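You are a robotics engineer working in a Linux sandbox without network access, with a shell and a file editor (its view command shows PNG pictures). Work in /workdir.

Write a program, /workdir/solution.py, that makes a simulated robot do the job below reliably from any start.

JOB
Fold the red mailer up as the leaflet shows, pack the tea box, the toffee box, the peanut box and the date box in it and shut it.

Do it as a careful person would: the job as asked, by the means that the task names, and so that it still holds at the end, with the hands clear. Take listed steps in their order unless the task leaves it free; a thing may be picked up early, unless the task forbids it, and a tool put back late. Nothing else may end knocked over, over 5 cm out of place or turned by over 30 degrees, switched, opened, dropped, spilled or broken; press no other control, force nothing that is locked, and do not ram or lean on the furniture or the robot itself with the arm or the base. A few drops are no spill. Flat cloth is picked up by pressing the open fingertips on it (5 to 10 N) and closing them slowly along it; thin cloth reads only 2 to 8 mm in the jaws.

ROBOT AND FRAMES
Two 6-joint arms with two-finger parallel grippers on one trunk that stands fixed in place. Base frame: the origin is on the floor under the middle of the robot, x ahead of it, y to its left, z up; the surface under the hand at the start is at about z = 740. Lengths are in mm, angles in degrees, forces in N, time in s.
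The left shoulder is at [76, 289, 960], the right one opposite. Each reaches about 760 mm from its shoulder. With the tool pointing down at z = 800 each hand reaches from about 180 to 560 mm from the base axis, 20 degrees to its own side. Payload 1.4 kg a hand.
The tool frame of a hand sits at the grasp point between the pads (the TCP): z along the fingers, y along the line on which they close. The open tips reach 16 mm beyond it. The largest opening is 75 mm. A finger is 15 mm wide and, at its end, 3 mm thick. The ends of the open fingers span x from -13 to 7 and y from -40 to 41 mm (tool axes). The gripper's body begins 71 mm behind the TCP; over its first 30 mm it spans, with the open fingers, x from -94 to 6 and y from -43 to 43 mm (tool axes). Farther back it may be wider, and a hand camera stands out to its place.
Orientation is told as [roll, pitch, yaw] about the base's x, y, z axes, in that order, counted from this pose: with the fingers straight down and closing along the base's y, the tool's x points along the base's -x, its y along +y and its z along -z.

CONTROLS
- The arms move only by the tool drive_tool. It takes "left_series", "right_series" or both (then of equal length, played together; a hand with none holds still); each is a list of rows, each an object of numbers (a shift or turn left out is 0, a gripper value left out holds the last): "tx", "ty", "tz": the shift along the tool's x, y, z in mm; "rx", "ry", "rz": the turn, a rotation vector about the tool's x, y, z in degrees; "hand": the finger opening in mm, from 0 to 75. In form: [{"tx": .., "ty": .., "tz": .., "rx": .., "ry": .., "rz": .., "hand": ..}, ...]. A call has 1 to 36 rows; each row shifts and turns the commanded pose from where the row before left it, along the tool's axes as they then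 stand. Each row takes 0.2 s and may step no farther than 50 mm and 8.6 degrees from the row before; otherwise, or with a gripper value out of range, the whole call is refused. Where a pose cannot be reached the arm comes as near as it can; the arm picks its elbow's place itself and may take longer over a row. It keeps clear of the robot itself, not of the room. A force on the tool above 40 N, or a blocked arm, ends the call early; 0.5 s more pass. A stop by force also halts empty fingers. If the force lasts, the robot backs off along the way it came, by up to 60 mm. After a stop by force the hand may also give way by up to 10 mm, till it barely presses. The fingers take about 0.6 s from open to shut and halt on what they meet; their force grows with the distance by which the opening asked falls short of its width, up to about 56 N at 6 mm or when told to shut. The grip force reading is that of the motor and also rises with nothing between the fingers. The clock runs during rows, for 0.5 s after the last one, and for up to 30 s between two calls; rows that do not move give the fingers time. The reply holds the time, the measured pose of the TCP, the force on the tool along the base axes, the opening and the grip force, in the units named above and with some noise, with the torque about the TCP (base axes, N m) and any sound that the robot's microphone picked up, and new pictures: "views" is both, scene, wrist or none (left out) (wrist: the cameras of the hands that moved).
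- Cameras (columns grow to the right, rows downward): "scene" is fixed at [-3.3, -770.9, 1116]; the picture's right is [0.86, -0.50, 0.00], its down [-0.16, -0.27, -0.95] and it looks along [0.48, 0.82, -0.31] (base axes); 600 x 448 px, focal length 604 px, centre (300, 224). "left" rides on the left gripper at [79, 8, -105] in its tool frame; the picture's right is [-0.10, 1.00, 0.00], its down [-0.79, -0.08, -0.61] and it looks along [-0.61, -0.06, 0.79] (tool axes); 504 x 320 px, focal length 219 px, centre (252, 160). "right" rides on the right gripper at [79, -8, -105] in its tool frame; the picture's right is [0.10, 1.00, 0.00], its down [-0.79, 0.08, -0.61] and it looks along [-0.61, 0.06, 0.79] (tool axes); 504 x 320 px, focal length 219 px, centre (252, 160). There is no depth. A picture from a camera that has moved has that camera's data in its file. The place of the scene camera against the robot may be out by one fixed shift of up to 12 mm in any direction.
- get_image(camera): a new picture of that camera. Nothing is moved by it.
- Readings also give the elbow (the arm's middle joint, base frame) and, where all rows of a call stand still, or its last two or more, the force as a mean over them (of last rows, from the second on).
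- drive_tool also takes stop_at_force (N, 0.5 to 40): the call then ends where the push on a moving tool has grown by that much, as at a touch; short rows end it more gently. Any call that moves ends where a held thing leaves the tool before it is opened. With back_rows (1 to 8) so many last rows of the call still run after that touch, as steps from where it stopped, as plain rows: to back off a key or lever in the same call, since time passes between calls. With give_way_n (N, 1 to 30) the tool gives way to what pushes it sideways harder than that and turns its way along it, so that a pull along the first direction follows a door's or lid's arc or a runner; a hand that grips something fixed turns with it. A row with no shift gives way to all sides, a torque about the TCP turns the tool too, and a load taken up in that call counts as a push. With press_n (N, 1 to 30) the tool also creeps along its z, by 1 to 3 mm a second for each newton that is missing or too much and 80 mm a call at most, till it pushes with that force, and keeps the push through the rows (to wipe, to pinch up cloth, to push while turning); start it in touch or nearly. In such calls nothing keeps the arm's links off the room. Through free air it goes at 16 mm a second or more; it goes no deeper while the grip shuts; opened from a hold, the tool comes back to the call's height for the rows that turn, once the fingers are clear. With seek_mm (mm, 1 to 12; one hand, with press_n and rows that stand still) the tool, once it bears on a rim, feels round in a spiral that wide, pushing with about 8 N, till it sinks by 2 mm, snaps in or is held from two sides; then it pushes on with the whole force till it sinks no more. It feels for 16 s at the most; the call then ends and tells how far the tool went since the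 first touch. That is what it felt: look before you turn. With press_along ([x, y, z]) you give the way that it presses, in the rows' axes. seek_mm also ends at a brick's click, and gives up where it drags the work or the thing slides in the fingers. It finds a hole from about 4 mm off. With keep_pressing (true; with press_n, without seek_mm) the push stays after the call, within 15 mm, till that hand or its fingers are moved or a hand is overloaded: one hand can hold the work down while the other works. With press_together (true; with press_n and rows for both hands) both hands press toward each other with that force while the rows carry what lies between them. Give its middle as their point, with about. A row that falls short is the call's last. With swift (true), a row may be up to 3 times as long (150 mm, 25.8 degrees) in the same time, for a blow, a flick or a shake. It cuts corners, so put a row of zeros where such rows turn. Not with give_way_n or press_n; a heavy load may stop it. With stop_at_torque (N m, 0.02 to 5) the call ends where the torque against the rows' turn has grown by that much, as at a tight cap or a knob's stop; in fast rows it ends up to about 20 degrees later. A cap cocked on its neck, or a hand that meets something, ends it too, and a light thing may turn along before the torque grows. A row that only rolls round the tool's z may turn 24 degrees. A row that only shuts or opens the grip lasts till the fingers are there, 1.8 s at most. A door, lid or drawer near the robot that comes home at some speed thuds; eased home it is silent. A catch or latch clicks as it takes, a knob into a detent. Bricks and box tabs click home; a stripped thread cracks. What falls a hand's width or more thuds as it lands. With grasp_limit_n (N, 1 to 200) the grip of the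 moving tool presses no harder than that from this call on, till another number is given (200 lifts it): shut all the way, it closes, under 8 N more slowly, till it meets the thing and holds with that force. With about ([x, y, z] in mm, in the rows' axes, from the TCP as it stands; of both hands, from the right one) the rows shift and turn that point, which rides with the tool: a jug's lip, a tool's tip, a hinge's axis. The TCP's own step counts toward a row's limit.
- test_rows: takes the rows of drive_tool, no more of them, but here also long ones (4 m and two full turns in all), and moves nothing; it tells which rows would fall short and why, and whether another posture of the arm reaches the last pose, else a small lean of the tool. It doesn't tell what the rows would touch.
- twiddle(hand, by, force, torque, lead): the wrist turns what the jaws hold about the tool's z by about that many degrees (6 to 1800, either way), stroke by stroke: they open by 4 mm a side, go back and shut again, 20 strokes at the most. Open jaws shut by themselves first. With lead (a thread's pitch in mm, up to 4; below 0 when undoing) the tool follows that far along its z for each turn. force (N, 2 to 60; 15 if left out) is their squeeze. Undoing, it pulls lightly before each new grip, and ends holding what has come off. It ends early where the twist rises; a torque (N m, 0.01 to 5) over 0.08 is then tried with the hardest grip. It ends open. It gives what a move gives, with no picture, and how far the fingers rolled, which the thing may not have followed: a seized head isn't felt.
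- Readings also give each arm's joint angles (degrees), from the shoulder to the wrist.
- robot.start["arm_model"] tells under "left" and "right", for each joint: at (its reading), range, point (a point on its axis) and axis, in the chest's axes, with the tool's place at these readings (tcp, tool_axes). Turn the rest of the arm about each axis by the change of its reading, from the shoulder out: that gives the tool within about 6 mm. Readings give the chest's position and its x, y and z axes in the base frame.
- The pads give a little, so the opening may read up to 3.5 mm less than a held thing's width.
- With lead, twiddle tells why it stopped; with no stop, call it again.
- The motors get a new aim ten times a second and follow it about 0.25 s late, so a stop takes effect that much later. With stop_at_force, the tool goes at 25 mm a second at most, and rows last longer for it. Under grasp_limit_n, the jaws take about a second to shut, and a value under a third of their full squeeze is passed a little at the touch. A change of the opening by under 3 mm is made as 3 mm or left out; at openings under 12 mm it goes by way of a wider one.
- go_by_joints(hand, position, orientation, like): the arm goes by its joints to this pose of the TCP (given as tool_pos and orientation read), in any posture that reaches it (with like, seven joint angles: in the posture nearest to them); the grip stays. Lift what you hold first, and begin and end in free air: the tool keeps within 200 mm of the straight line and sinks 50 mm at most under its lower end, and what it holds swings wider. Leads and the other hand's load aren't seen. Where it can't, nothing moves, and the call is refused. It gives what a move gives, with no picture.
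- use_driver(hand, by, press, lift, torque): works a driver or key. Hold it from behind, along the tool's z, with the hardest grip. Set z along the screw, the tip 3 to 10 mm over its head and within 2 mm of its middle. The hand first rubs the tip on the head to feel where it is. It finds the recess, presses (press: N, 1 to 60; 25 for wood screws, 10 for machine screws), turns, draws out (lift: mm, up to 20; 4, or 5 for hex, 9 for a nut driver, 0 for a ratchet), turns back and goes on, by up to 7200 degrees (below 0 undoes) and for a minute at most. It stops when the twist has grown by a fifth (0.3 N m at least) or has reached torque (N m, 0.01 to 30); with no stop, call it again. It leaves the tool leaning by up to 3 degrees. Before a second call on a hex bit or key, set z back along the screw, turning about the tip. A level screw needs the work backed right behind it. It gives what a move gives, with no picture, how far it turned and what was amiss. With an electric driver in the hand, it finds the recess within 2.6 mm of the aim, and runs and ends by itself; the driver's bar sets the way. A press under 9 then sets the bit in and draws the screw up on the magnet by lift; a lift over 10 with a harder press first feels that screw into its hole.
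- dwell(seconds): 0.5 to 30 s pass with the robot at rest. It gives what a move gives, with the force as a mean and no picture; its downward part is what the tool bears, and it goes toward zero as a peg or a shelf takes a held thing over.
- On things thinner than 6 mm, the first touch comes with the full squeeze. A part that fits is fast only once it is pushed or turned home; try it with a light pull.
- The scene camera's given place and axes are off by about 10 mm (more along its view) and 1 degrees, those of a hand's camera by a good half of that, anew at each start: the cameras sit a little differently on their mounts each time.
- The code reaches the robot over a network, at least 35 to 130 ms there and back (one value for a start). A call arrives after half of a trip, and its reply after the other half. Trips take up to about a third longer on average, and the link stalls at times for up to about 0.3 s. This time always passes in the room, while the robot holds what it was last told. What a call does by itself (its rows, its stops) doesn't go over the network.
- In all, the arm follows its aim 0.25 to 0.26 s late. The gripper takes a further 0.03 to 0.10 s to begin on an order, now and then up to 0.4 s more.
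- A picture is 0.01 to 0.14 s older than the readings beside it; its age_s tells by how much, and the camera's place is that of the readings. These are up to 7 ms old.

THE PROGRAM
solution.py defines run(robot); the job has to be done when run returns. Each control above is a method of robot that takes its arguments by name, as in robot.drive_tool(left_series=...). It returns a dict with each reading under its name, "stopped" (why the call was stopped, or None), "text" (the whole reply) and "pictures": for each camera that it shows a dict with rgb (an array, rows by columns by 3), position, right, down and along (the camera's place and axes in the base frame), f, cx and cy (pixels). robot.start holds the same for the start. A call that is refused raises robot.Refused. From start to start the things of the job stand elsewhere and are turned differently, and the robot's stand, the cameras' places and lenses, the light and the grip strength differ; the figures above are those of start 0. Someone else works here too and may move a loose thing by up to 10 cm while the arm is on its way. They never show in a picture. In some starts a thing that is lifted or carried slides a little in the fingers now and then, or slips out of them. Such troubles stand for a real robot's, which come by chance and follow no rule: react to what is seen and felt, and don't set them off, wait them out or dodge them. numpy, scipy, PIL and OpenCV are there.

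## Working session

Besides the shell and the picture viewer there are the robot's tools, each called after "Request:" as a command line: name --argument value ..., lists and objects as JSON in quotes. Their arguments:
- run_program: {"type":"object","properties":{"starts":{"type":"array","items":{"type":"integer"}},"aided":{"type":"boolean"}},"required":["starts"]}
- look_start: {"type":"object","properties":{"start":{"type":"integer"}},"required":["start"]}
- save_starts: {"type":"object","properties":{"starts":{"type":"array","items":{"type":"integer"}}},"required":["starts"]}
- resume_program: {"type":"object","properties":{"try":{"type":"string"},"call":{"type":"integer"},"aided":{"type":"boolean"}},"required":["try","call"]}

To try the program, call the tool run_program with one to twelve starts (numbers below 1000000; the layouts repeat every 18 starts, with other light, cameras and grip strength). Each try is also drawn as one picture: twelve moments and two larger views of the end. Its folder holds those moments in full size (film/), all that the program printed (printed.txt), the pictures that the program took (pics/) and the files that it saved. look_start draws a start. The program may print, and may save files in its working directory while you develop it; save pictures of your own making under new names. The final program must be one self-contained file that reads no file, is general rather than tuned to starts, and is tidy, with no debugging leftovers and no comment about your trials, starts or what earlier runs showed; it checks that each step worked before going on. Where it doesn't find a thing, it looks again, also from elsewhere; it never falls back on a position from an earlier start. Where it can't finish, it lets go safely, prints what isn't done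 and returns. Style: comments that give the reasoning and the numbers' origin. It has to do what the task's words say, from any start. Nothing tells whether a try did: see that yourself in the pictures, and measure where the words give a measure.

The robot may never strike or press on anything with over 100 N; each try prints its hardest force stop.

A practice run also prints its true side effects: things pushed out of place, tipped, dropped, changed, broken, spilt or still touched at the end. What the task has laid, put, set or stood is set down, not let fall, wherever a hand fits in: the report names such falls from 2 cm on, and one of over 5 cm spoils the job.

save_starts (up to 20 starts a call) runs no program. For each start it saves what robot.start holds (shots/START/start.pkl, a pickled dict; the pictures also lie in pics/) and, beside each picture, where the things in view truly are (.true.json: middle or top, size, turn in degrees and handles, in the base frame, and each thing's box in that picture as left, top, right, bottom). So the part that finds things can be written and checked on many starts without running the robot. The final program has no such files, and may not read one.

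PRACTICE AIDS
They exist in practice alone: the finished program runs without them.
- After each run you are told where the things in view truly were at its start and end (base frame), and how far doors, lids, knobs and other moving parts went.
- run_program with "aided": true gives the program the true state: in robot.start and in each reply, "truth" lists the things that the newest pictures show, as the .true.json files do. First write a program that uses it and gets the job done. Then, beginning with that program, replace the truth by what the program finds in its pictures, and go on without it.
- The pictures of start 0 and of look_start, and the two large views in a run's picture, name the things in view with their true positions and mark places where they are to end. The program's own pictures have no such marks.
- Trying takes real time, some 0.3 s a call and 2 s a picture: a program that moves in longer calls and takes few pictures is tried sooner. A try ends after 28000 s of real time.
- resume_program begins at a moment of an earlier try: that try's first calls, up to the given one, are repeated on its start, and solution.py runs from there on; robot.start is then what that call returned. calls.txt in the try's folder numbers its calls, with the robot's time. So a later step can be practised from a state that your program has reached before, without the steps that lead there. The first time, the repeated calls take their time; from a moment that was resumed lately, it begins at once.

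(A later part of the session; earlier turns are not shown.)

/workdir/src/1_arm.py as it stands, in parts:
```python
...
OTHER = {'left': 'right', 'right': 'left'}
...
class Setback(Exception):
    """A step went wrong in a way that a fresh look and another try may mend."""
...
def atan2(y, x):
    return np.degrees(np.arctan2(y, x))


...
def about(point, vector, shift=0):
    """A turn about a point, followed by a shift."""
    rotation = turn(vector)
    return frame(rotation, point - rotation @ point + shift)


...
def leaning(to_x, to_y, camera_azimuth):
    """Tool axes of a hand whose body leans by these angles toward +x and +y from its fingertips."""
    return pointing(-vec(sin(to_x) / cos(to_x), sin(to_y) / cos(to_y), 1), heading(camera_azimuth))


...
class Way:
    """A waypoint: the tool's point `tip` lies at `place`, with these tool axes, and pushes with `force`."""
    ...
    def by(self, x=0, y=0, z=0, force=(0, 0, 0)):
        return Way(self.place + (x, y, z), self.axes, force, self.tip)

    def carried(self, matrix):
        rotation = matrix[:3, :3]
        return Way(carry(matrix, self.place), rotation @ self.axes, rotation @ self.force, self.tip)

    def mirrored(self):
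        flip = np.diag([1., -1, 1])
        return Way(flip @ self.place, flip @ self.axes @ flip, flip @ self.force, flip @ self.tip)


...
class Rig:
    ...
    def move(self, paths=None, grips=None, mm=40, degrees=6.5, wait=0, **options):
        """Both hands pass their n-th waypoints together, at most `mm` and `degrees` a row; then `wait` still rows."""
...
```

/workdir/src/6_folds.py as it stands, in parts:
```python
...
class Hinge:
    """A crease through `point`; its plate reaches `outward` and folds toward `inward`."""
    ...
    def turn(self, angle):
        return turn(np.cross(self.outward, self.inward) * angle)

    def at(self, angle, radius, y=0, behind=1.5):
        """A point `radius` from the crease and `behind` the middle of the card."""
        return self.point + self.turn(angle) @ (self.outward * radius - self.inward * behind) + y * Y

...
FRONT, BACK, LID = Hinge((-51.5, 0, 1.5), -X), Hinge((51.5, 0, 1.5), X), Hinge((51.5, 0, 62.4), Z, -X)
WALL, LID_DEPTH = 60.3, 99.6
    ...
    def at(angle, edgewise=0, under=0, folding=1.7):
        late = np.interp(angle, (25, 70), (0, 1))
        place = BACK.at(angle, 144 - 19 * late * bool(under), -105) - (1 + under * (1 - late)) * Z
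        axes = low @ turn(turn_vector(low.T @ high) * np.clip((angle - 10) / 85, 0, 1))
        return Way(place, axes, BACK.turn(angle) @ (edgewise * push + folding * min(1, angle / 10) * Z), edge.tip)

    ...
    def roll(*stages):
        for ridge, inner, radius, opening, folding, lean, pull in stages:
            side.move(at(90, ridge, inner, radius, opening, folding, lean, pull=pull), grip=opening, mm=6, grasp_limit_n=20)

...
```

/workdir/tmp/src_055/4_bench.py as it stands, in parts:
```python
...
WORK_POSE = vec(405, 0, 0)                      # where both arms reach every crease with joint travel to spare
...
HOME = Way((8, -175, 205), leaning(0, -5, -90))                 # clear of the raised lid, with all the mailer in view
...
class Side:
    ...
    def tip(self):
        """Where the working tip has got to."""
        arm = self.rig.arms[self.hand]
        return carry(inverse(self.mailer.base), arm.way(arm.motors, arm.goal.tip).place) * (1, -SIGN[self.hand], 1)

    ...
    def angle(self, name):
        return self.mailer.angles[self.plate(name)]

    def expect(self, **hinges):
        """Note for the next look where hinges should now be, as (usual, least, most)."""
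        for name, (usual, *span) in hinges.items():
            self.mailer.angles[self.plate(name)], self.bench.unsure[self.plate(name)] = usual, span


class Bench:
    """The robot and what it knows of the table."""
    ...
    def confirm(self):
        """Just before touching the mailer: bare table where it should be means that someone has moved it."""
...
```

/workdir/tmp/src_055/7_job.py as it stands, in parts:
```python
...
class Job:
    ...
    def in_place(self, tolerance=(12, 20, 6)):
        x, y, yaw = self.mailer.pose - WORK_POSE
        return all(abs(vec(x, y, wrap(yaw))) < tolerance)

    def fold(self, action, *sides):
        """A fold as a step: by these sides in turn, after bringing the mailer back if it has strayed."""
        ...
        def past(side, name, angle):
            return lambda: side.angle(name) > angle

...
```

```bash
cd /workdir && cat src/4_bench.py && cat dev/hook.py && cat dev/sab.py && cat dev/shot.py && cat s && cat dry | head -80
```

```text
# ------------------------------------------------------------------------------------------------------- the bench

WORK_POSE = vec(405, 0, 0)                      # where both arms reach every crease with joint travel to spare
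BLANK_MIDDLE = vec(36, 0, 3)                    # centre of the smallest circle round the blank
# Poses are written for the right hand in the mailer's frame, and mirrored for the left.
HOME = Way((8, -175, 205), leaning(0, -5, -90))                 # clear of the raised lid, with all the mailer in view
# Views of the blank that turn each wrist joint about as widely as the folds will.
TOUR = [Way(view[:3], leaning(*view[3:])) for view in (
    (0, -160, 90, 0, -3, -90), (110, -160, 110, -10, -25, -65), (-10, -130, 120, -10, -38, -85),
    (0, -170, 130, 15, -15, -125), (-60, -110, 110, -28, -5, 180), (0, -120, 90, 5, -38, 165),
    (-40, -140, 70, 0, 5, 160), (-20, -150, 150, -5, -10, -160))]


class Side:
    """One hand at work and the other holding. Plans are written as if the right hand worked, on the right side."""

    def __init__(self, bench, hand):
        self.bench, self.rig, self.mailer, self.hand, self.other = bench, bench.rig, bench.mailer, hand, OTHER[hand]

    def in_base(self, way):
        return (way if self.hand == 'right' else way.mirrored()).carried(self.mailer.base)

    def move(self, work=None, hold=None, grip=None, hold_grip=None, **options):
        paths = {hand: [self.in_base(way) for way in (path if isinstance(path, list) else [path])]
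                 for hand, path in ((self.hand, work), (self.other, hold)) if path}
        grips = {hand: opening for hand, opening in ((self.hand, grip), (self.other, hold_grip)) if opening is not None}
        self.rig.move(paths, grips, **options)

    def tip(self):
        """Where the working tip has got to."""
        arm = self.rig.arms[self.hand]
        return carry(inverse(self.mailer.base), arm.way(arm.motors, arm.goal.tip).place) * (1, -SIGN[self.hand], 1)

    def plate(self, name):
        name = name.replace('_', ' ')
        return name if name in self.mailer.plates else f'{self.hand} {name}'

    def angle(self, name):
        return self.mailer.angles[self.plate(name)]

    def expect(self, **hinges):
        """Note for the next look where hinges should now be, as (usual, least, most)."""
        for name, (usual, *span) in hinges.items():
            self.mailer.angles[self.plate(name)], self.bench.unsure[self.plate(name)] = usual, span


class Bench:
    """The robot and what it knows of the table."""

    def __init__(self, robot):
        self.rig, self.mailer = Rig(robot), make_mailer()
        self.boxes = [make_box(name, self.mailer) for name in BOX_COLOURS]
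        self.mailer.pose, self.unsure = WORK_POSE, {}

    def both(self, *ways, base=None, opening=75, **options):
        """Both hands along mirrored waypoints."""
        base = on_table(*self.mailer.pose.clip((370, -120, -10), (440, 120, 10))) if base is None else base
        self.rig.move({'right': [way.carried(base) for way in ways],
                       'left': [way.mirrored().carried(base) for way in ways]}, dict.fromkeys(SIGN, opening), **options)

    def withdraw(self):
        """From wherever a step broke off: stop pushing, let go, draw the fingers out along their length, go home."""
        for hand, arm in self.rig.arms.items():
            here = arm.way(arm.motors)
            out = here.by(*(-50 * here.axes[:, 2]))
            try:
                self.rig.move({hand: [here]}, {hand: min(arm.opening + 12, 75)}, wait=2)
                self.rig.move({hand: [out, out.by(y=40 * SIGN[hand], z=max(TABLE + 150 - out.place[2], 0))]}, mm=25)
            except Setback as setback:
                print(f'The {hand} hand is hindered on its way out: {setback}')
        self.both(HOME)
        self.rig.find_commands()

    def moved_to(self, pose):
        """Note the mailer's new pose; packed boxes go along."""
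        motion, self.mailer.pose = on_table(*pose) @ inverse(self.mailer.base), pose
        for box in self.boxes:
            if box.lift:
                box.pose = np.r_[carry(motion, box.base[:3, 3])[:2], box.pose[2] + turn_vector(motion)[2]]

    def look(self):
        """Update the mailer's pose and hinges. If it isn't where it was left, search as far as it may be moved."""
        mailer = self.mailer
        pose, angles = mailer.pose, dict(mailer.angles)
        pictures = self.rig.pictures()
        for reach in (None, (130, 130, 30), (200, 300, 180)):
            mailer.pose, mailer.angles = pose, dict(angles)
            for picture in pictures:
                picture.slip = np.zeros(6)
            if reach:
                search(mailer, pictures, reach, (16, 16, 10))
            fit(mailer, pictures, (12, 7, 4), hinges=[20 if name in self.unsure else 1 for name in angles])
            mailer.angles.update({name: angles[name] for name in self.unsure})
            for name, (least, most) in [*self.unsure.items()] * min(len(self.unsure), 2):
                scan(mailer, pictures, name, np.arange(least, most + 1, 3.))
            free = [3 * (name.split()[-1] not in ('ridge', 'inner', 'ear') or name in self.unsure) for name in angles]
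            self.support = fit(mailer, pictures, (6, 3, 2), hinges=free)   # those three hardly show in the outline
            if self.support > .55:
                self.unsure, found, mailer.pose = {}, mailer.pose, pose
                self.moved_to(found)
                return pictures
        mailer.pose, mailer.angles = pose, angles
        raise Setback("the mailer isn't seen as expected")

    def confirm(self):
        """Just before touching the mailer: bare table where it should be means that someone has moved it."""
        spots, bare, in_view = self.mailer.surface()[:len(self.mailer.spots)], 0, 20
        for picture in self.rig.pictures('left', 'right'):
            pixels = picture.project(spots)
            bare += sample(picture.clear * (picture.hsv[..., 1] < .2), pixels).sum()
            in_view += sample(picture.clear, pixels).sum()
        self.bare = bare / in_view
        if bare > .2 * in_view:                                 # some 30 mm or more
            raise Setback('the mailer has been moved')

    def survey(self, views):
        """Find the flat blank, and calibrate on it from these views. Returns the pictures."""
        for hands in (HOME, HOME.by(-40, -120, 60)):            # the second time with the hands elsewhere
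            self.both(hands)
            pictures = self.rig.pictures()
            self.mailer.pose = WORK_POSE
            if any(search(self.mailer, [picture], (200, 320, 180), (20, 20, 10)) > .55 for picture in pictures):
                break
        else:
            raise Setback("the flat mailer isn't in view")
        middle = carry(self.mailer.base, BLANK_MIDDLE)
        base = on_table(np.clip(middle[0] - BLANK_MIDDLE[0], 380, 420), np.clip(middle[1], -100, 100), 0)
        for view in views:
            self.both(view, base=base, wait=1)
            pictures += self.rig.pictures('left', 'right')
        self.both(HOME, base=base)
        pictures += self.rig.pictures('scene')
        self.misfit = calibrate(self.rig, self.mailer, pictures)
        if self.misfit > 2.5:                                   # about 1 if nothing has moved meanwhile
            raise Setback("the views of the blank don't agree")
        return pictures

    def slide_blank(self):
        """One stroke toward the work pose. Two fingertips, wide apart, press the blank and carry it along: their
        friction on the card (0.6 or more) beats the card's on the table (about 0.4)."""
        middle, goal = carry(self.mailer.base, BLANK_MIDDLE), carry(on_table(*WORK_POSE), BLANK_MIDDLE)
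        wanted = wrap(WORK_POSE[2] - self.mailer.pose[2])
        strokes = 1 + int(abs(wanted) / 70)                     # farther, and the hands would be one behind the other
        yaw = wanted / strokes
        pivot = goal - X * min(abs(wanted), 22)                 # turn a little nearer, clear of the leaflet
        stops = [(middle, -yaw / 2)] + [(pivot, yaw * share) for share in np.linspace(-.5, .5, 2 + int(abs(yaw) / 8))]
        stops += [(goal, yaw / 2)] * (strokes == 1)
        paths, push = {}, np.interp(abs(yaw), (10, 30), (6, 12))    # a turn needs a firm hold; a light one is more exact
        for hand, s in SIGN.items():
            radii = np.arange(60, 70 / max(sin(abs(yaw) / 2), .45), 5)             # keeps clear of the table's edge
            patches = middle + s * radii[:, None, None] * heading(90 - yaw / 2) + grid((-10, 10), (-10, 10), [0])
            radius = radii[(self.mailer.plate_at(carry(inverse(self.mailer.base), patches)) >= 0).all(1)].max()
            places = np.array([centre + radius * s * heading(90 + angle) for centre, angle in stops])
            for tilt in range(5, 46, 5):                        # the more upright a finger, the steadier its pressure
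                ways = [Way(place, reaching(atan2(place[1] - 300 * s, place[0] - 60), tilt)) for place in places]
                if min(self.rig.arms[hand].leeway(way.by(z=up)) for way in ways for up in (0, 70)) > 15:
                    break
            paths[hand] = [way.by(force=push * (.42 * unit(b.place - a.place) - Z))
                           for a, b in zip(ways, ways[1:]) if np.linalg.norm(b.place - a.place) > 1 for way in (a, b)]
        self.rig.move({hand: [path[0].by(z=70), path[0].by(z=10)] for hand, path in paths.items()},
                      dict.fromkeys(SIGN, 0), grasp_limit_n=25, wait=2)
        self.rig.move({hand: [path[0].by(z=-2), path[0].by(force=-push * Z), *path] for hand, path in paths.items()}, mm=10)
        self.rig.move({hand: [path[-1].by(force=-3 * Z), path[-1].by(z=5), path[-1].by(z=70)]
                       for hand, path in paths.items()})
        self.mailer.pose = np.r_[stops[-1][0][:2] - BLANK_MIDDLE[0] * heading(self.mailer.pose[2] + yaw)[:2],
                                 wrap(self.mailer.pose[2] + yaw)]
        self.both(HOME)




# ===================== development hook =====================
import sys as _sys, pickle as _pk, traceback as _tb, time as _time, copy as _copy
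np.set_printoptions(precision=1, suppress=True, linewidth=200)
_N = {'front wall': 'front', 'back wall': 'back', 'lid': 'lid', 'tuck flap': 'tuck'}
for _s in SIGN:
    _N.update({f'{_s} front ear': f'{_s} front ear', f'{_s} back ear': f'{_s} back ear', f'{_s} outer wall': f'{_s} outer', f'{_s} wall top': f'{_s} ridge', f'{_s} inner wall': f'{_s} inner', f'{_s} lid wing': f'{_s} wing'})
def _ab(n): return n[:3].upper() if ' ' not in n else ''.join(w[0] for w in n.split()).upper()
def _v(a, d=0): return '(' + ','.join(f'{x:.{d}f}' for x in a) + ')'
def _state(job):
    b = job.bench
    return _copy.deepcopy(dict(job={k: v for k, v in job.__dict__.items() if k not in ('bench', 'mailer', 'packer', 'left', 'right', 'rig')},
        bench={k: v for k, v in b.__dict__.items() if k not in ('rig', 'mailer', 'boxes')}, rig={k: v for k, v in b.rig.__dict__.items() if k != 'robot'},
        packer=job.packer and {k: v for k, v in job.packer.__dict__.items() if k not in ('bench', 'rig', 'mailer', 'boxes')},
        things=[{k: v for k, v in t.__dict__.items() if k not in ('chart', 'rim', 'rim_plate', 'rim_way', 'spots', 'spot_plate', 'plates', 'moves', 'colour', 'thickness', 'screen', 'outlines')} for t in (b.mailer, *b.boxes)]))
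def _load(job, s):
    b = job.bench; s = _copy.deepcopy(s); job.__dict__.update(s['job']); b.__dict__.update(s['bench'])
    for h, a in s['rig'].pop('arms').items(): b.rig.arms[h].__dict__.update(a.__dict__)
    b.rig.__dict__.update(s['rig'])
    for t, d in zip((b.mailer, *b.boxes), s['things']): t.__dict__.update(d)
    if s['packer']: job.packer = Packer(b); job.packer.__dict__.update(s['packer'])
def _enc(o):
    if isinstance(o, (Arm, Way)): return {'__c': type(o).__name__, **_enc(o.__dict__)}
    if isinstance(o, dict): return {k: _enc(v) for k, v in o.items() if not callable(v)}
    if isinstance(o, list): return [_enc(v) for v in o]
    return o
def _dec(o):
    if isinstance(o, dict):
        d = {k: _dec(v) for k, v in o.items()}
        if '__c' in d: x = object.__new__(globals()[d.pop('__c')]); x.__dict__.update(d); return x
        return d
    return [_dec(v) for v in o] if isinstance(o, list) else o
class _Spy:
    def __init__(s, robot):
        s.robot, s.start, s.Refused, s.n, s.T, s.A, s.shown, s.pics, s.age = robot, robot.start, robot.Refused, 0, {}, {}, {}, [], {}
        s.note(robot.start)
    def note(s, r):
        T = {t['name'].replace('red mailer ', ''): t for t in r.get('truth') or []}; s.T.update(T); s.clock = r.get('clock') or s.__dict__.get('clock', 0)
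        for k, t in T.items():
            if k in _N: s.A[_N[k]] = t['now']; s.age[_N[k]] = s.n
        m = T.get('red mailer')
        if m:
            for key, sg, kids in (('back', 1, ('lid', 'left back ear', 'right back ear')), ('front', -1, ('left front ear', 'right front ear'))):
                P = [np.array(T[k]['pivot']) - m['centre'] for k in kids if k in T]
                if key + ' wall' not in T and P: p = P[0] if key == 'back' and 'lid' in T else np.mean(P, 0); s.A[key] = atan2(p[2], sg * (p @ heading(m['yaw'] + 90)) - 51.5); s.age[key] = s.n
    def pose(s, name='red mailer'):
        m = s.T.get(name)
        return vec(*m['centre'][:2], wrap(m['yaw'] + 90)) if m else vec(0, 0, 0)
    def __getattr__(s, name):
        def f(**kw):
            s.n += 1; r = getattr(s.robot, name)(**kw); s.note(r)
            for k, p in (r.get('pictures') or {}).items(): s.pics.append((k, p))
            return r
        return f
def _where():
    return [f'{f.name}:{f.lineno}' for f in _tb.extract_stack() if f.name not in ('move', '_move', '<genexpr>', 'call', '_call', '_where', 'dwell', 'both', '_look', '_seen', '<lambda>')][-1]
_C = {}
_call0, _look0, _seen0, _ach0, _survey0, _run0 = Rig.call, Bench.look, Packer.seen, Job.achieve, Bench.survey, run
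def _call(self, control, **kw):
    r = _call0(self, control, **kw); spy, B = self.robot, inverse(_C['job'].mailer.base); out = ''
    for h, arm in self.arms.items():
        if h + '_series' in kw:
            w = arm.way(arm.motors, arm.goal.tip); s = SIGN[h]; W = 1 / (FRICTION_LAG * STIFFNESS)
            J = np.array([np.cross(l[:3, :3] @ a, w.place - l[:3, 3]) for l, a in zip(arm.links(arm.motors), (-s * Z, Y, Y, Y, -s * X, -s * Z))])
            F = np.linalg.lstsq(J * W[:, None], (arm.aim - arm.motors) * STIFFNESS * W, rcond=None)[0]
            out += f' {h[0]}{_v(carry(B, w.place), FINE)}F{_v(B[:3, :3] @ F, FINE)}o{arm.opening:.0f}'
    now = {_ab(k): round(v) for k, v in spy.A.items()}; now['M'] = _v(spy.pose()); now['tilt'] = spy.T.get('red mailer', {}).get('tilt', 0)
    ch = {k: v for k, v in now.items() if (v != spy.shown.get(k) if k == 'M' else abs(v - spy.shown.get(k, 0)) > 1)}; spy.shown.update(ch)
    print(f'  .{spy.n}', _where() + out, *[f'{k}={v}' for k, v in sorted(ch.items())], r.get('heard') or '', r['stopped'] or '')
    return r
def _keep(kind, before, args):
    spy = _C['spy']
    pics = [(k, {**p, 'rgb': cv2.imencode('.png', np.ascontiguousarray(p['rgb']), [cv2.IMWRITE_PNG_COMPRESSION, 1])[1]}) for k, p in spy.pics]; spy.pics = []
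    with open('looks.pkl', 'ab') as f: _pk.dump(dict(kind=kind, n=spy.n, state=_enc(before), pics=pics, T=spy.T, A=spy.A, age=spy.age, args=args, step=_C.get('step')), f)
def _look(self, *a, **kw):
    spy, before, unsure, t = self.rig.robot, _state(_C['job']), list(self.unsure), _time.process_time(); spy.pics = []
    try: return _look0(self, *a, **kw)
    finally:
        A = self.mailer.angles; fresh = {k for k in A if spy.age.get(k, -9) > spy.n - 4}
        print(f' look {spy.n} {_v(self.mailer.pose)} d{_v(wrap(self.mailer.pose - spy.pose() - getattr(self, "gauge", 0)))} s{self.support:.2f}', *[f'{_ab(k)}={A[k]:.0f}/{spy.A.get(k, 0):.0f}{"" if k in fresh else "?"}' for k in A if k in unsure or (k in fresh and abs(A[k] - spy.A[k]) > 8)], f'{_time.process_time() - t:.1f}s')
        _keep('look', before, (a, kw))
        if CHEAT: A.update({k: v for k, v in spy.A.items() if k in fresh or (k in unsure and 'ridge' not in k and spy.age[k] > spy.n - 12)})
def _seen(self, box, pictures, reach, *a, **kw):
    spy, before = self.rig.robot, _state(_C['job']); r = _seen0(self, box, pictures, reach, *a, **kw); d = box.pose - spy.pose(box.name) - self.bench.gauge; d[2] = wrap(d[2], 180); t = spy.T.get(box.name, {})
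    print(f'  seen {spy.n} {box.name[:3]} {r} {_v(box.pose)} d{_v(d)} z{t.get("centre", [0] * 3)[2] - 749:.0f} {t.get("tilt") or ""}'); _keep('seen', before, (box.name, reach)); return r
def _survey(self, *a):
    before = _state(_C['job'])
    try: return _survey0(self, *a)
    finally:
        self.gauge = wrap(self.mailer.pose - self.rig.robot.pose()); print(f' survey {_v(self.mailer.pose)} gauge{_v(self.gauge)} misfit {getattr(self, "misfit", 0):.2f}'); _keep('survey', before, ())
class _Stop(BaseException): pass
def _achieve(self, what, *a):
    spy = _C['spy']; _C['job'] = self; _C['step'] = what
    if _C.get('resume'):
        if _C['resume'][0] != what: return
        _, spy.n, s = _C.pop('resume'); _load(self, _dec(s))
    _C['marks'].append((what, spy.n, _enc(_state(self)))); _pk.dump(_C['marks'], open('marks.pkl', 'wb'))
    print(f'== {what} #{spy.n} t{spy.clock:.0f}')
    if STOP and STOP in what: raise _Stop
    return _ach0(self, what, *a)
_move0 = Rig.move
def _move(self, paths=None, grips=None, *a, wait=0, **kw):
    if not (SPLIT and paths and any(w in _where() for w in SPLIT.split(','))): return _move0(self, paths, grips, *a, wait=wait, **kw)
    n = max(map(len, paths.values()))
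    for i in range(n): _move0(self, {h: [p[min(i, len(p) - 1)]] for h, p in paths.items()}, grips, *a, wait=wait * (i == n - 1), **kw)
Rig.move = _move
Rig.call, Bench.look, Packer.seen, Job.achieve, Bench.survey = _call, _look, _seen, _achieve, _survey
if EXTRA: exec(EXTRA)
def run(robot):
    old = _sys.stdout; _sys.stdout = open('out.txt', 'w', buffering=1); _C.update(spy=_Spy(robot), marks=[])
    if RESUME: _C['resume'] = [m for m in _pk.load(open(f'/workdir/runs/{RESUME[0]}/marks.pkl', 'rb')) if RESUME[1] in m[0]][0]
    if RESUME: _C['spy'].start = _pk.load(open('/workdir/shots/0/start.pkl', 'rb'))
    try: _run0(_C['spy'])
    except _Stop: pass
    except Exception as e: print('EXC', repr(e), [f'{f.name}:{f.lineno}' for f in _tb.extract_tb(e.__traceback__)[1:]])
    finally: print(f'== end #{_C["spy"].n} t{_C["spy"].clock:.0f} cpu{_time.process_time():.0f}'); _sys.stdout = old
def _lay():
    if 'lay' not in _C:
        import json
        p = [t['centre'] for t in _C['spy'].start['truth'] if t['name'] == 'red mailer'][0]
        def d(n): return min([np.linalg.norm(np.subtract(t['centre'], p)) for c in ('scene', 'left', 'right') for t in json.load(open(f'/workdir/shots/{n}/pics/000_{c}.true.json'))['things'] if t['name'] == 'red mailer'] + [999])
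        _C['lay'] = min(range(18), key=d)
    return _C['lay']
def _once(k):
    if k in _C: return False
    _C[k] = 1; print('SAB', k); return True
_m1 = Rig.move
def _m2(self, paths=None, grips=None, *a, **kw):
    f = _sys._getframe(2); name, L, step = f.f_code.co_name, f.f_locals, _C.get('step', '')
    try: lay = _lay()
    except Exception: lay = -1
    if name == 'fold_side' and 'shut' in L and (lay, 'left' in step) in ((4, True), (5, False)):
        if _C.setdefault('fs', f) is f and (grips is None or grips.get(L['side'].hand) == 0) and kw.get('wait'):
            _once('no rocking'); return
    if name == 'shut_lid' and lay == 7 and L.get('lid') == 70 and _once('lid'): raise Setback('sabotage')
    if name == 'pack' and lay == 10 and 'gate' in L and _once('drop'):
        _m1(self, paths, grips, *a, **kw); return _m1(self, grips={L['hand']: 75}, wait=2)
    return _m1(self, paths, grips, *a, **kw)
_m2.__code__ = _m2.__code__.replace(co_name='_move')
Rig.move = _m2
_a1 = Job.achieve
def _a2(self, what, *a):
    if what == 'fold the right ears in' and _C.get('lay') == 9: WORK_POSE[1] = 70
    if what == 'fold the left ears in': WORK_POSE[1] = 0
    return _a1(self, what, *a)
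Job.achieve = _a2
_cf = Bench.confirm
def _cf2(self):
    try: _cf(self)
    finally: print(f'  . bare {self.bare:.3f}')
Bench.confirm = _cf2
_IM = []
def _shot(side):
    arm = side.rig.arms[side.hand]; tip = arm.way(arm.motors, arm.goal.tip).place; m = side.mailer; row = []; keep = dict(m.angles)
    P = side.rig.pictures('scene', side.hand, side.other); m.angles.update({k: v for k, v in _C['spy'].A.items() if _C['spy'].age[k] > _C['spy'].n - 4})
    for p in P:
        c = p.project(tip); s = .25 * p.focal / 500 if p.name == 'scene' else .7
        px = grid(np.arange(-140, 140), np.arange(-180, 180))[:, ::-1].reshape(280, 360, 2) * s + c; im = np.uint8(sample(p.rgb.clip(0, 255), px))[..., ::-1].copy()
        for q in (p.project(m.place(m.frames(), m.rim_plate, m.rim + 1.5 * Z)) - c) / s + (180, 140): cv2.circle(im, np.int32(q.clip(-999, 999).round()).tolist(), 0, (0, 255, 255))
        cv2.circle(im, (180, 140), 3, (0, 255, 0)); row.append(im)
    m.angles.update(keep); _IM.append(np.hstack(row)); cv2.imwrite('shots.png', np.vstack(_IM)); side.rig.pictures(side.hand)
#!/usr/bin/env python3
"""s [run] [-b] [-l]: compact summary of a multi-start run"""
import sys,glob,re
D=sorted(glob.glob('/workdir/runs/*')); n=sys.argv[1] if len(sys.argv)>1 and sys.argv[1][0]!='-' else D[-1].split('/')[-1][:3]
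for d in D:
    if not d.split('/')[-1].startswith(n): continue
    out='#'+d.split('_start')[-1]; last={}; said=set(); k=''
    for l in open(d+'/out.txt'):
        l=l.rstrip()
        if l.startswith('  . bare'):
            if float(l.split()[-1])>.1: out+=' bare'+l.split()[-1]
            continue
        if l.startswith('  .'):
            k=l.split()[0]
            if re.search('thud|crack',l): out+=f' [{k} thud]'
            continue
        if l.startswith('  seen'):
            w=l.split(); e=max(abs(int(x)) for x in w[5][2:-1].split(','))
            if '-b' in sys.argv or (w[3]=='True' and e>11) or len(w)>7: out+=' ['+' '.join(w[1:4]+w[5:])+']'
            continue
        if l.startswith('== end'): out+=' '+l[3:]; continue
        if l.startswith('=='): w=l.split(); out+=('\n'+''.join(x[0] for x in w[1:-2])+w[-2] if '-l' in sys.argv else ' |'); continue
        if l.startswith(' look'):
            w=l.split(); bad=float(w[4][1:])<.7 or max(abs(int(x)) for x in w[3][2:-1].split(','))>3
            if bad: out+=f' L{w[1]}{w[3]}{w[4]}'
            elif len(w)==6: out+='.'
            for a,e,t,q in re.findall(r'(\w+)=(-?\d+)/(-?\d+)(\??)',l):
                if abs(int(e)-int(t))>(12 if a[-1] in 'ERI' else 7): out+=f' {a}{e}/{t}{q}'
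                elif abs(int(t)-last.get(a,0))>10 and a not in('LR','RR','LO','RO'): out+=f' {a}{t}'
                last[a]=int(t)
            continue
        if l.startswith(' survey'): out+=' m'+l.split()[-1]; continue
        l=re.sub(r'Not done.*|Trying to [^:]*: |Looking for the [^:]*: ','',l)[:130]; out+=f' [{k} {l if l not in said else "~"}]'; said.add(l)
    print(out)
#!/usr/bin/env python3
"""dry [layout..]: run the program on a perfect fake robot with stubbed vision; report near collisions"""
import os; os.environ['OMP_NUM_THREADS']='1'
import sys,glob,pickle,json,traceback,time
os.chdir('/workdir'); src=''.join(open(f).read() for f in sorted(glob.glob('src/[0-9]_*.py'))); exec(compile(src,'solution.py','exec'))
from scipy.spatial import cKDTree
QUICK='-q' in sys.argv
def where(): return [f'{f.name}:{f.lineno}' for f in traceback.extract_stack() if f.filename=='solution.py' and f.name not in ('move','call','both','go','press','<lambda>')][-1]
@lru_cache(None)
def hull(h,op):
    S=hand_solids(h,op); F=[np.vstack([ConvexHull(s).equations,np.c_[np.eye(3),-s.max(0)],np.c_[-np.eye(3),s.min(0)]]) for s in S]
    pts=np.vstack([np.linspace(a,b,4) for s in S for i,a in enumerate(s) for b in s[:i]])
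    return np.vstack(F),np.cumsum([0]+[len(f) for f in F[:-1]]),np.unique(pts.round(),axis=0)
class Fake:
    Refused=KeyboardInterrupt
    def __init__(s,n):
        s.start=pickle.load(open(f'shots/{n}/start.pkl','rb')); s.r=dict(s.start); s.t=0; s.T={}; s.n=0
        for c in ('scene','left','right'): s.T.update({t['name']:t for t in json.load(open(f'shots/{n}/pics/000_{c}.true.json'))['things']})
        s.M={h:Arm(h,s.start).told_tool(s.start) for h in SIGN}
    def pose(s,k): return vec(*s.T[k]['centre'][:2],wrap(s.T[k]['yaw']+90))
    def dwell(s,seconds): s.t+=seconds; return s.r
    def drive_tool(s,**kw):
        from scipy.spatial.transform import Rotation
        N=max(len(kw.get(h+'_series',[])) for h in SIGN); s.t+=.6+.2*N; s.n+=1; worst={}; b=JOB.bench; w=where(); fn=w.split(':')[0]
        mm=sys._getframe(2).f_locals.get('mm',0); P=b.mailer.surface(); own=np.r_[b.mailer.spot_plate,b.mailer.rim_plate]; BX=np.vstack([x.surface() for x in b.boxes])
        def note(k,v,lim):
            if v<lim: worst[k]=min(worst.get(k,(99,)),(round(v),i))
        for i in range(N):
            for h in SIGN:
                if h+'_series' in kw:
                    row=kw[h+'_series'][i]; s.M[h]=s.M[h]@frame(turn([row[k] for k in('rx','ry','rz')]),[row[k] for k in('tx','ty','tz')])
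                    if 'hand' in row: s.r[h+'_opening']=row['hand'] or (WIDTH if fn=='pick' else 7 if fn=='crease_wing' else 3)
            if QUICK and fn not in ('slide_blank','survey','pick','pack','set_aside','drag','put'): continue
            L={h:b.rig.arms[h].limbs(joint_angles(h,s.M[h])) for h in SIGN}; H={h:hull(h,round(s.r[h+'_opening'])) for h in SIGN}
            for h in SIGN:
                pl,cut,pts=H[h]; o=OTHER[h]; sd=lambda Q:np.maximum.reduceat(carry(inverse(s.M[h]),Q)@pl[:,:3].T+pl[:,3],cut,1)
                note('hands',sd(carry(s.M[o],H[o][2][::3])).min(),12); D=sd(L[o]); k=np.unravel_index(D.argmin(),D.shape); note(f'{h[0]}{k[1]}-arm{k[0]}',D.min()-34,10); note('arms',cKDTree(L[h]).query(L[o])[0].min()-76,12)
                W=carry(s.M[h],pts); note(h[0]+'plat',min(np.maximum(W[:,0]-140,W[:,2]-893).min(),np.maximum(L[h][12:,0]-178,L[h][12:,2]-931).min()),25)
                note(h[0]+'table',W[pts[:,2]<-20,2].min()-740,8)
                q=joint_angles(h,s.M[h]); m=np.minimum(q-JOINT_RANGE[0],JOINT_RANGE[1]-q); note(f'{h[0]}j{m.argmin()+1}',m.min(),3)
                if h+'_series' in kw:
                    D=sd(BX); note(h[0]+'-box',D[:,2 if mm<25 or fn in('pack','set_aside','pick','put') else 0:].min(),4)
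                    if mm>=25 and (N>5 or fn in('pack','put')):
                        D=sd(P); k=np.unravel_index(D.argmin(),D.shape); name=list(b.mailer.plates)[own[k[0]]]
                        if P[k[0],2]>746 or k[1]>1: note(f'{h[0]}{k[1]//2}-{name}',D.min(),4)
                        note(h[0]+'arm-card',cKDTree(P).query(L[h])[0].min()-36,4)
        for h in SIGN:
            s.r[h+'_tool_pos']=s.M[h][:3,3]+0; s.r[h+'_orientation']=Rotation.from_matrix(s.M[h][:3,:3]@np.diag([-1.,1,-1])).as_euler('xyz',degrees=True)
            low=carry(s.M[h],b.rig.arms[h].goal.tip)[2]
            if low<740: s.r[h+'_tool_pos'][2]+=740-low
        if worst: print('  ',w,N,*[f'{k}:{v}@{i}' for k,(v,i) in worst.items()])
        s.r['heard']='click'; return s.r
ARM_ERROR=ARM_ERROR*0; STIFFNESS=STIFFNESS*1e3
def survey(self,views):
    f=self.rig.robot; self.both(HOME)
    if not JOB.packer:
        self.mailer.pose=f.pose('red mailer')
        for b in self.boxes: b.pose=f.pose(b.name)
    m=carry(self.mailer.base,BLANK_MIDDLE); base=on_table(np.clip(m[0]-36,380,420),np.clip(m[1],-100,100),0)
    for v in [*views,HOME]: self.both(v,base=base)
Bench.confirm=lambda s:None; Bench.survey=survey; Bench.look=lambda s,*a,**k:s.unsure.clear() or []; Packer.seen=lambda *a,**k:True; Packer.find=lambda *a:None; Rig.pictures=lambda *a:None
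pick0=Packer.pick
def pick(s,box,hand,grasp):
    global WIDTH; WIDTH=abs(grasp.axes[:2,1])@(36,60); print('   pick',box.name,box.pose.round(),hand,WIDTH.round(),np.degrees(np.arccos(-grasp.axes[2,2])).round(),where()); return pick0(s,box,hand,grasp)
Packer.pick=pick
drag0=Packer.nudge
def drag(s,box):
    print('   drag',box.name,box.pose.round()); drag0(s,box); box.pose=box.pose+np.r_[60*unit(vec(400,350*np.sign(box.pose[1]))-box.pose[:2]),0]
Packer.nudge=drag
a0=Job.achieve
def ach(self,what,*a):
    global JOB; JOB=self
    if not QUICK: print('==',what,round(F.t))
    a0(self,what,*a)
Job.achieve=ach
for n in [a for a in sys.argv[1:] if a[0]!='-'] or [17]:
    print('LAYOUT',n); F=Fake(n); run(F); print('time',round(F.t),'calls',F.n)
```

```bash
cd /workdir && cp -r src tmp/src_062 && ./ed <<'E'
@@ 6
np.linspace(0, 150 if front else 166, 10)
==>
np.linspace(0, 150 if front else 158, 10)
@@ 6
    if side.angle('outer') < 25 or side.angle('inner') < 25:
==>
    if side.angle('outer') < 25 or side.angle('ridge') + side.angle('inner') < 70:
@@ 6
        side.expect(outer=(45, 0, 70))
...
    else:                                                       # curled from an earlier go: take it between the jaws
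==>
        side.expect(outer=(45, 0, 70), ridge=(10, 0, 45), inner=(10, 0, 45))
        side.move([at(10, 8, 20, 57, 0, 1, -45, 16, -20), at(25, 10, 26, 50, 0, 1, -42, 16, -22),
                   at(45, 12, 28, 34, 0, 1.2, -30, 0, -26), at(70, 10, 20, 30, 0, 1.5, -18, 0, -30),
                   at(90, 10, 14, 28, 0, 2, -8)], mm=11)
        side.move(at(91, 14, 14, 28, 50, 2.5), grip=50, wait=3)     # the other finger goes outside the outer wall
        roll((30, 16, 28, 50, 3.5, -3, 1), (50, 18, 27, 50, 3.5, -3, 1.5), (70, 22, 25, 50, 3.5, -3, 2))
        if side.tip()[1] < -78:                                 # halfway between the wall and where it was sent
            raise Setback("the inner wall doesn't roll over")
        roll((90, 30, 23, 46, 3.3, -3, 2.5), (90, 40, 22, 46, 3, -3, 3))
    else:                                                       # curled from an earlier go: take it between the jaws
@@ 6
    side.expect(outer=(52, 19, 91), ridge=(45, 30, 60), inner=(55, 30, 70))         # if it should spring open again
...
    shut = at(90, 70, 110, 42, 10, 0, 5)
==>
    side.expect(outer=(52, 19, 91), ridge=(45, 0, 60), inner=(55, 0, 70))           # if it should spring open again
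    clicks = side.rig.clicks
    roll((100, 47, 26, 40, 3, 0, 3), (97, 60, 36, 34, 2, 3, 3), (96, 65, 46, 32, 1.8, 5, 3), (96, 65, 42, 32, 1.8, 5, -1))
    shut = at(90, 70, 110, 42, 10, 0, 5)
@@ 6
    if side.rig.clicks > clicks:
        side.expect(outer=(90, 0, 93)
==>
    side.clicked.append(side.rig.clicks > clicks)
    if side.clicked[-1]:
        side.expect(outer=(90, 0, 93)
@@ 6
def shut_lid(side):
...
    side.expect(lid=(91, -11, 94), tuck=(88, 31, 100), left_wing=(91, 1, 94), right_wing=(91, 1, 94))
==>
def astride_lid(lid, tuck, tilt, opening, force=(0, 0, 0)):
    """With a tuck angle the front finger is placed on the tuck, without one the rear finger on the lid."""
    axes = turn(-tilt * Y) @ leaning(0, -42, -90)
    front = -np.sign(axes[0, 1]) * opening / 2
    if tuck is None:
        return Way(LID.at(lid, 67), axes, force, (7, -front, 16))
    return Way(Hinge(LID.at(lid, LID_DEPTH, behind=0), Z, -X).at(lid + tuck, 39), axes, force, (7, front, 16))


def felt_lid(side):
    """The lid's angle, by the finger that lies on it."""
    x, _, z = side.tip() - LID.point
    return atan2(-x, z)


def swing_lid(side, now):
    """Bend the tuck under with one finger, straddle lid and tuck, and swing them down till the tuck is behind the front
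    wall. The wings, square to the lid, slide in along the side walls. While the lid is steep, pushing it would slide
    the mailer, so the other hand's fingertips stand on the table before it."""
    ahead = np.clip(now - 4, 0, 44)                             # after an earlier go the lid leans forward
    leaned, start = about(LID.point, -ahead * Y), astride_lid(now - ahead, side.angle('tuck'), -ahead / 5, 60)
    path = [way.carried(leaned) for way in (start.by(0, -130, 25), start.by(6, -70, 20), start.by(6, 0, 16), start)]
    chock, aside, steep = Way((-58, 60, 0), leaning(-26, 40, 90)), HOME.by(y=-40).mirrored(), ahead < 16
    side.move(path[:-1], aside, grip=60, hold_grip=0)
    side.bench.confirm()
    if steep:
        side.move(hold=[chock.by(-20, 130, 90), chock.by(-15, 50, 25), chock.by(-10, 0, 10)])
        side.move(hold=[chock.by(-8, force=-Z), chock.by(force=X - Z), chock.by(force=-10 * Z)], mm=6)
    side.move(path[-1])
    side.expect(lid=(30, -10, 94), tuck=(60, 30, 110))          # if it should spring open again
    for lid, tuck, tilt, opening, force in ((6, 65, 0, 60, (0, 0, -4)), (8, 85, 0, 60, (.3, 0, -4)),
                                            (8, 102, -5, 56, (.7, 0, -4.5)), (10, 120, -10, 50, (1, 0, -4.5))):
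        way = astride_lid(lid, tuck, tilt - ahead / 5, opening, force)
        side.move(way.carried(leaned), grip=opening, mm=6, grasp_limit_n=20)
    side.move(astride_lid(12, None, -8, 38, -4.5 * Z).carried(leaned), grip=38, mm=4, wait=3)
    for last in (22, 32, 42, 50, 56, 62, 68):
        if last > 12 + ahead:
            push = (-.3, 0, np.interp(last, (20, 50), (-4.5, -3.2)))
            side.move(astride_lid(last, None, min(last, 56) - 20, 38, push), mm=6)
        if last == 42 and steep:
            side.move(hold=[chock, chock.by(-8, 0, 8), chock.by(-20, 50, 25), chock.by(-20, 130, 90)], mm=20)
        if last >= 56 and felt_lid(side) > 53:                  # from there on the tuck's end is below the wall's top
            break
    for lid, tilt, opening, push in ((63, 32, 38, 3), (70, 22, 38, 3), (77, 14, 50, 4)):
        side.move(astride_lid(np.interp(lid, (56, 90), (last, 90)), None, tilt, opening, -push * Z), grip=opening, mm=4)


def shut_lid(side):
    """Swing the lid down unless its tuck is in already, and press it home unless something is in its way."""
    now = side.angle('lid') + side.angle('back') - 90
    if now < 62:
        swing_lid(side, now)
    else:
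        start = astride_lid(now, None, 14, 56)
        side.move([start.by(0, -120, 100), start.by(z=60), start.by(z=10)], grip=56)
        side.move(astride_lid(77, None, 14, 56, -4 * Z), mm=4)
    if felt_lid(side) > 67:
        for lid, push in ((85, 5), (90, 8), (90, 14 if now < 62 else 24)):
            side.move(astride_lid(lid, None, 14, 56, -push * Z), grip=56, mm=4)
    end = astride_lid(min(felt_lid(side), 90), None, 14, 75)
    side.move([end, end.by(z=10)], grip=75, mm=4)
    side.move([end.by(z=130), end.by(0, -120, 140)], mm=25)     # straight up, as a lid that isn't caught will follow
    side.expect(lid=(91, -11, 94), tuck=(88, 31, 100), left_wing=(91, 1, 94), right_wing=(91, 1, 94))
@@ 4
bench.rig, bench.mailer, hand, OTHER[hand]
==>
bench.rig, bench.mailer, hand, OTHER[hand]
        self.clicked = []                                       # for each go at this side's wall, whether its tab did
@@ 4
        self.mailer.pose, self.unsure = WORK_POSE, {}
==>
        self.mailer.pose, self.unsure, self.doubted = WORK_POSE, {}, False
@@ 4
        """Just before touching the mailer: bare table where it should be means that someone has moved it."""
==>
        """Just before touching the mailer: bare table where it should be suggests that someone has moved it. The full
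        look that follows settles the doubt."""
@@ 4
        if bare > .2 * in_view:                                 # some 30 mm or more
            raise Setback('the mailer has been moved')
==>
        self.doubted = bare > .2 * in_view and not self.doubted     # some 30 mm or more
        if self.doubted:
            raise Setback('the mailer seems to have been moved')
@@ 7
        def step():
            if not self.in_place((28, 45, 14)):
==>
        def step():
            winged = min(self.left.angle('wing'), self.right.angle('wing')) > 60    # then it is hard to get hold of
            if not self.in_place((50, 80, 22) if winged else (28, 45, 14)):
@@ 7
        def shut():
==>
        def locked(side):
            """A tab clicks home, and without it the wall mostly falls back; one that stands after three goes is fast."""
            return lambda: side.angle('outer') > 80 and (any(side.clicked[-1:]) or len(side.clicked) > 2)

        def shut():
@@ 7
            ('roll and lock the left wall', fold(fold_side, left), past(left, 'outer', 80), 4),    # unlocked, it falls
            ('roll and lock the right wall', fold(fold_side, right), past(right, 'outer', 80), 4),  # back to about 50
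==>
            ('roll and lock the left wall', fold(fold_side, left), locked(left), 6),
            ('roll and lock the right wall', fold(fold_side, right), locked(right), 6),
@@ 7
fold(shut_lid, left, right), shut, 3)]
==>
fold(shut_lid, left, right), shut, 6)]
E
./dry 17 2>&1 | tail -70
```

```text
LAYOUT 17
== find the mailer and the boxes 0
   find_commands:357 6 lj4:3@0
== make room 18
   pick date box [ 665. -302. -101.] right 36.0 32.0 set_aside:1117
== lay the blank straight 38
== calibrate the arms 49
== lift the back wall 69
   lift_back:1279 22 r8-arm22:3@14 r6-arm22:0@15
   lift_back:1282 9 r6-arm22:3@2 r8-arm22:7@3
== lift the front wall 102
== stand the back wall up 126
== stand the front wall up 160
== fold the right ears in 190
== fold the left ears in 249
== roll and lock the left wall 309
== roll and lock the right wall 353
== pack the four boxes 398
   pick date box [ 400. -345.  180.] right 60.0 42.0 pack:1162
   put:1095 3 r4-right ridge:-4@0
   put:1096 4 r2-right ridge:1@0
   pick tea box [442. 459.  80.] left 60.0 42.0 pack:1162
   put:1095 3 l4-left ridge:-4@0
   put:1096 4 l2-left ridge:1@0
   pick peanut box [ 483. -364.  -23.] right 60.0 27.0 pack:1162
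   pack:1168 13 r4-tuck:2@5
   put:1095 3 r3-right ridge:-2@0
   pick toffee box [561. 333. 107.] left 60.0 27.0 pack:1162
   pack:1168 13 l4-tuck:2@5
   put:1095 3 l-box:4@0 l3-left ridge:-2@0
== fold the tuck in 515
== fold the right wing in 543
== fold the left wing in 572
== shut the lid 602
   shut_lid:1592 10 l1-tuck:-4@0 l0-tuck:2@2
The mailer is folded, packed and shut.
time 638 calls 300
```

```bash
cd /workdir && cat src/2_shapes.py | sed -n 55,115p
```

```text
    @staticmethod
    def place(frames, plates, points):
        return np.einsum('nij,nj->ni', frames[plates, :3, :3], points) + frames[plates, :3, 3]

    def surface(self):
        """Points all over the thing, in the base frame."""
        points = np.vstack([self.spots, self.rim + Z * self.thickness])
        return self.place(self.frames(), np.r_[self.spot_plate, self.rim_plate], points)

    def depth(self, frames, eye, rays):
        """How far along each ray from the eye the nearest plate lies."""
        eyes = np.einsum('pi,pij->pj', eye - frames[:, :3, 3], frames[:, :3, :3])[:, None]
        rays = rays @ frames[:, :3, :3]
        nearest = np.full(rays.shape[1], np.inf)
        for layer in np.linspace(0, self.thickness, 2 + int(self.thickness / 4)):
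            far = (layer - eyes[..., 2]) / (rays[..., 2] + 1e-12)
            hit = self.plate_at(eyes[..., :2] + far[..., None] * rays[..., :2]) == np.arange(len(frames))[:, None]
            nearest = np.minimum(nearest, np.where(hit & (far > 0), far, np.inf).min(0))
        return nearest

    def hides(self, eye, points):
        return self.depth(self.frames(), eye, unit(points - eye)) < np.linalg.norm(points - eye, axis=1) - 6


def make_mailer():
    """The blank as measured from rectified pictures: origin in the middle of its floor, x toward the lid, y left.
    A positive angle lifts a plate off the table."""
    def both(half):
        return half + [(x, -y) for x, y in half[::-1]]

    plates = {
        'floor': (None, None, None, both([(-51.5, 93.25), (51.5, 93.25)])),
        'front': ('floor', (-51.5, 0), (0, 1), both([(-101.8, 1), (-104.6, 7), (-111.8, 10), (-111.8, 90), (-51.5, 90)])),
        'back': ('floor', (51.5, 0), (0, -1), both([(51.5, 90), (112.4, 90)])),
        'lid': ('back', (112.4, 0), (0, -1), both([(112.4, 82), (212, 82)])),
        'tuck': ('lid', (212, 0), (0, -1), both([(212, 76), (248, 76), (257, 73), (263.5, 67), (266.6, 58)]))}
    ear = [(55, 90), (55, 131), (59, 135), (95, 135), (109.7, 110), (110.3, 90)]
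    wing = [(113, 82), (117, 93), (122.5, 102), (131.5, 112), (143.5, 122), (157, 132), (186.5, 132), (204, 82)]
    for side, s in SIGN.items():
        for name, parent, outline in (
                ('front ear', 'front', [(-x, y) for x, y in ear]), ('back ear', 'back', ear), ('wing', 'lid', wing),
                ('outer', 'floor', [(-53, 93.25), (-53, 154.4), (53, 154.4), (53, 93.25)]),
                ('ridge', side + ' outer', [(-49.3, 154.4), (-49, 161.1), (49, 161.1), (49.3, 154.4)]),
                ('inner', side + ' ridge', [(-49, 161.1), (-46, 218), (46, 218), (49, 161.1)])):
            plates[f'{side} {name}'] = (parent, (0, s * outline[0][1]), (s, 0), [(x, s * y) for x, y in outline])
    return Thing('mailer', plates, 3, (3, 8, .42, 1))


BOX_LENGTH, BOX_WIDTH, BOX_HEIGHT = 60, 36, 18
# Glare leaves little saturation on the boxes' tops; the peanut box's hue is also that of the beige leaflet and walls.
BOX_COLOURS = {'tea box': (126, 32, .08, 1), 'toffee box': (347, 10, .1, .56), 'peanut box': (41, 9, .24, 1),
               'date box': (310, 24, .08, 1)}


def make_box(name, mailer):
    outline = np.array([(-1, -1), (1, -1), (1, 1), (-1, 1)]) * (BOX_WIDTH / 2, BOX_LENGTH / 2)
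    box = Thing(name, {'box': (None, None, None, outline)}, BOX_HEIGHT, BOX_COLOURS[name])
    box.screen = mailer
    return box
```

```bash
cd /workdir && ./ed <<'E'
@@ 6
# from there on the tuck's end is below the wall's top
==>
# the tuck's end now hangs just over the tray
E
grep -l "Giving up" runs/055*/out.txt; grep -h "Giving up" runs/055*/out.txt | cut -c1-110; ./dry -q 0 1 13 2>&1 | grep -v "pick \|put:\|drag " | tail -30; cat > dev/bare.py <<'E'
_cf = Bench.confirm
def _cf2(self):
    try: _cf(self)
    finally: print(f'  . bare {self.bare:.3f}')
Bench.confirm = _cf2
E
./mk x=dev/bare.py
```

```text
runs/055_start25/out.txt
runs/055_start26/out.txt
runs/055_start30/out.txt
Giving up: it didn't work in 3 tries. Not done: shut the lid.
Giving up: it didn't work in 4 tries. Not done: roll and lock the right wall; pack the four boxes; fold the tu
Giving up: it didn't work in 6 tries. Not done: lift the back wall; lift the front wall; stand the back wall u
LAYOUT 0
   pack:1168 13 l4-tuck:2@5
   pack:1168 13 r4-tuck:2@5
The mailer is folded, packed and shut.
time 669 calls 326
LAYOUT 1
   pack:1168 13 l4-tuck:2@5
   pack:1168 13 r4-tuck:2@5
The mailer is folded, packed and shut.
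time 697 calls 343
LAYOUT 13
   pack:1168 13 r4-tuck:2@5
   pack:1168 13 l4-tuck:2@5
The mailer is folded, packed and shut.
time 647 calls 313
```

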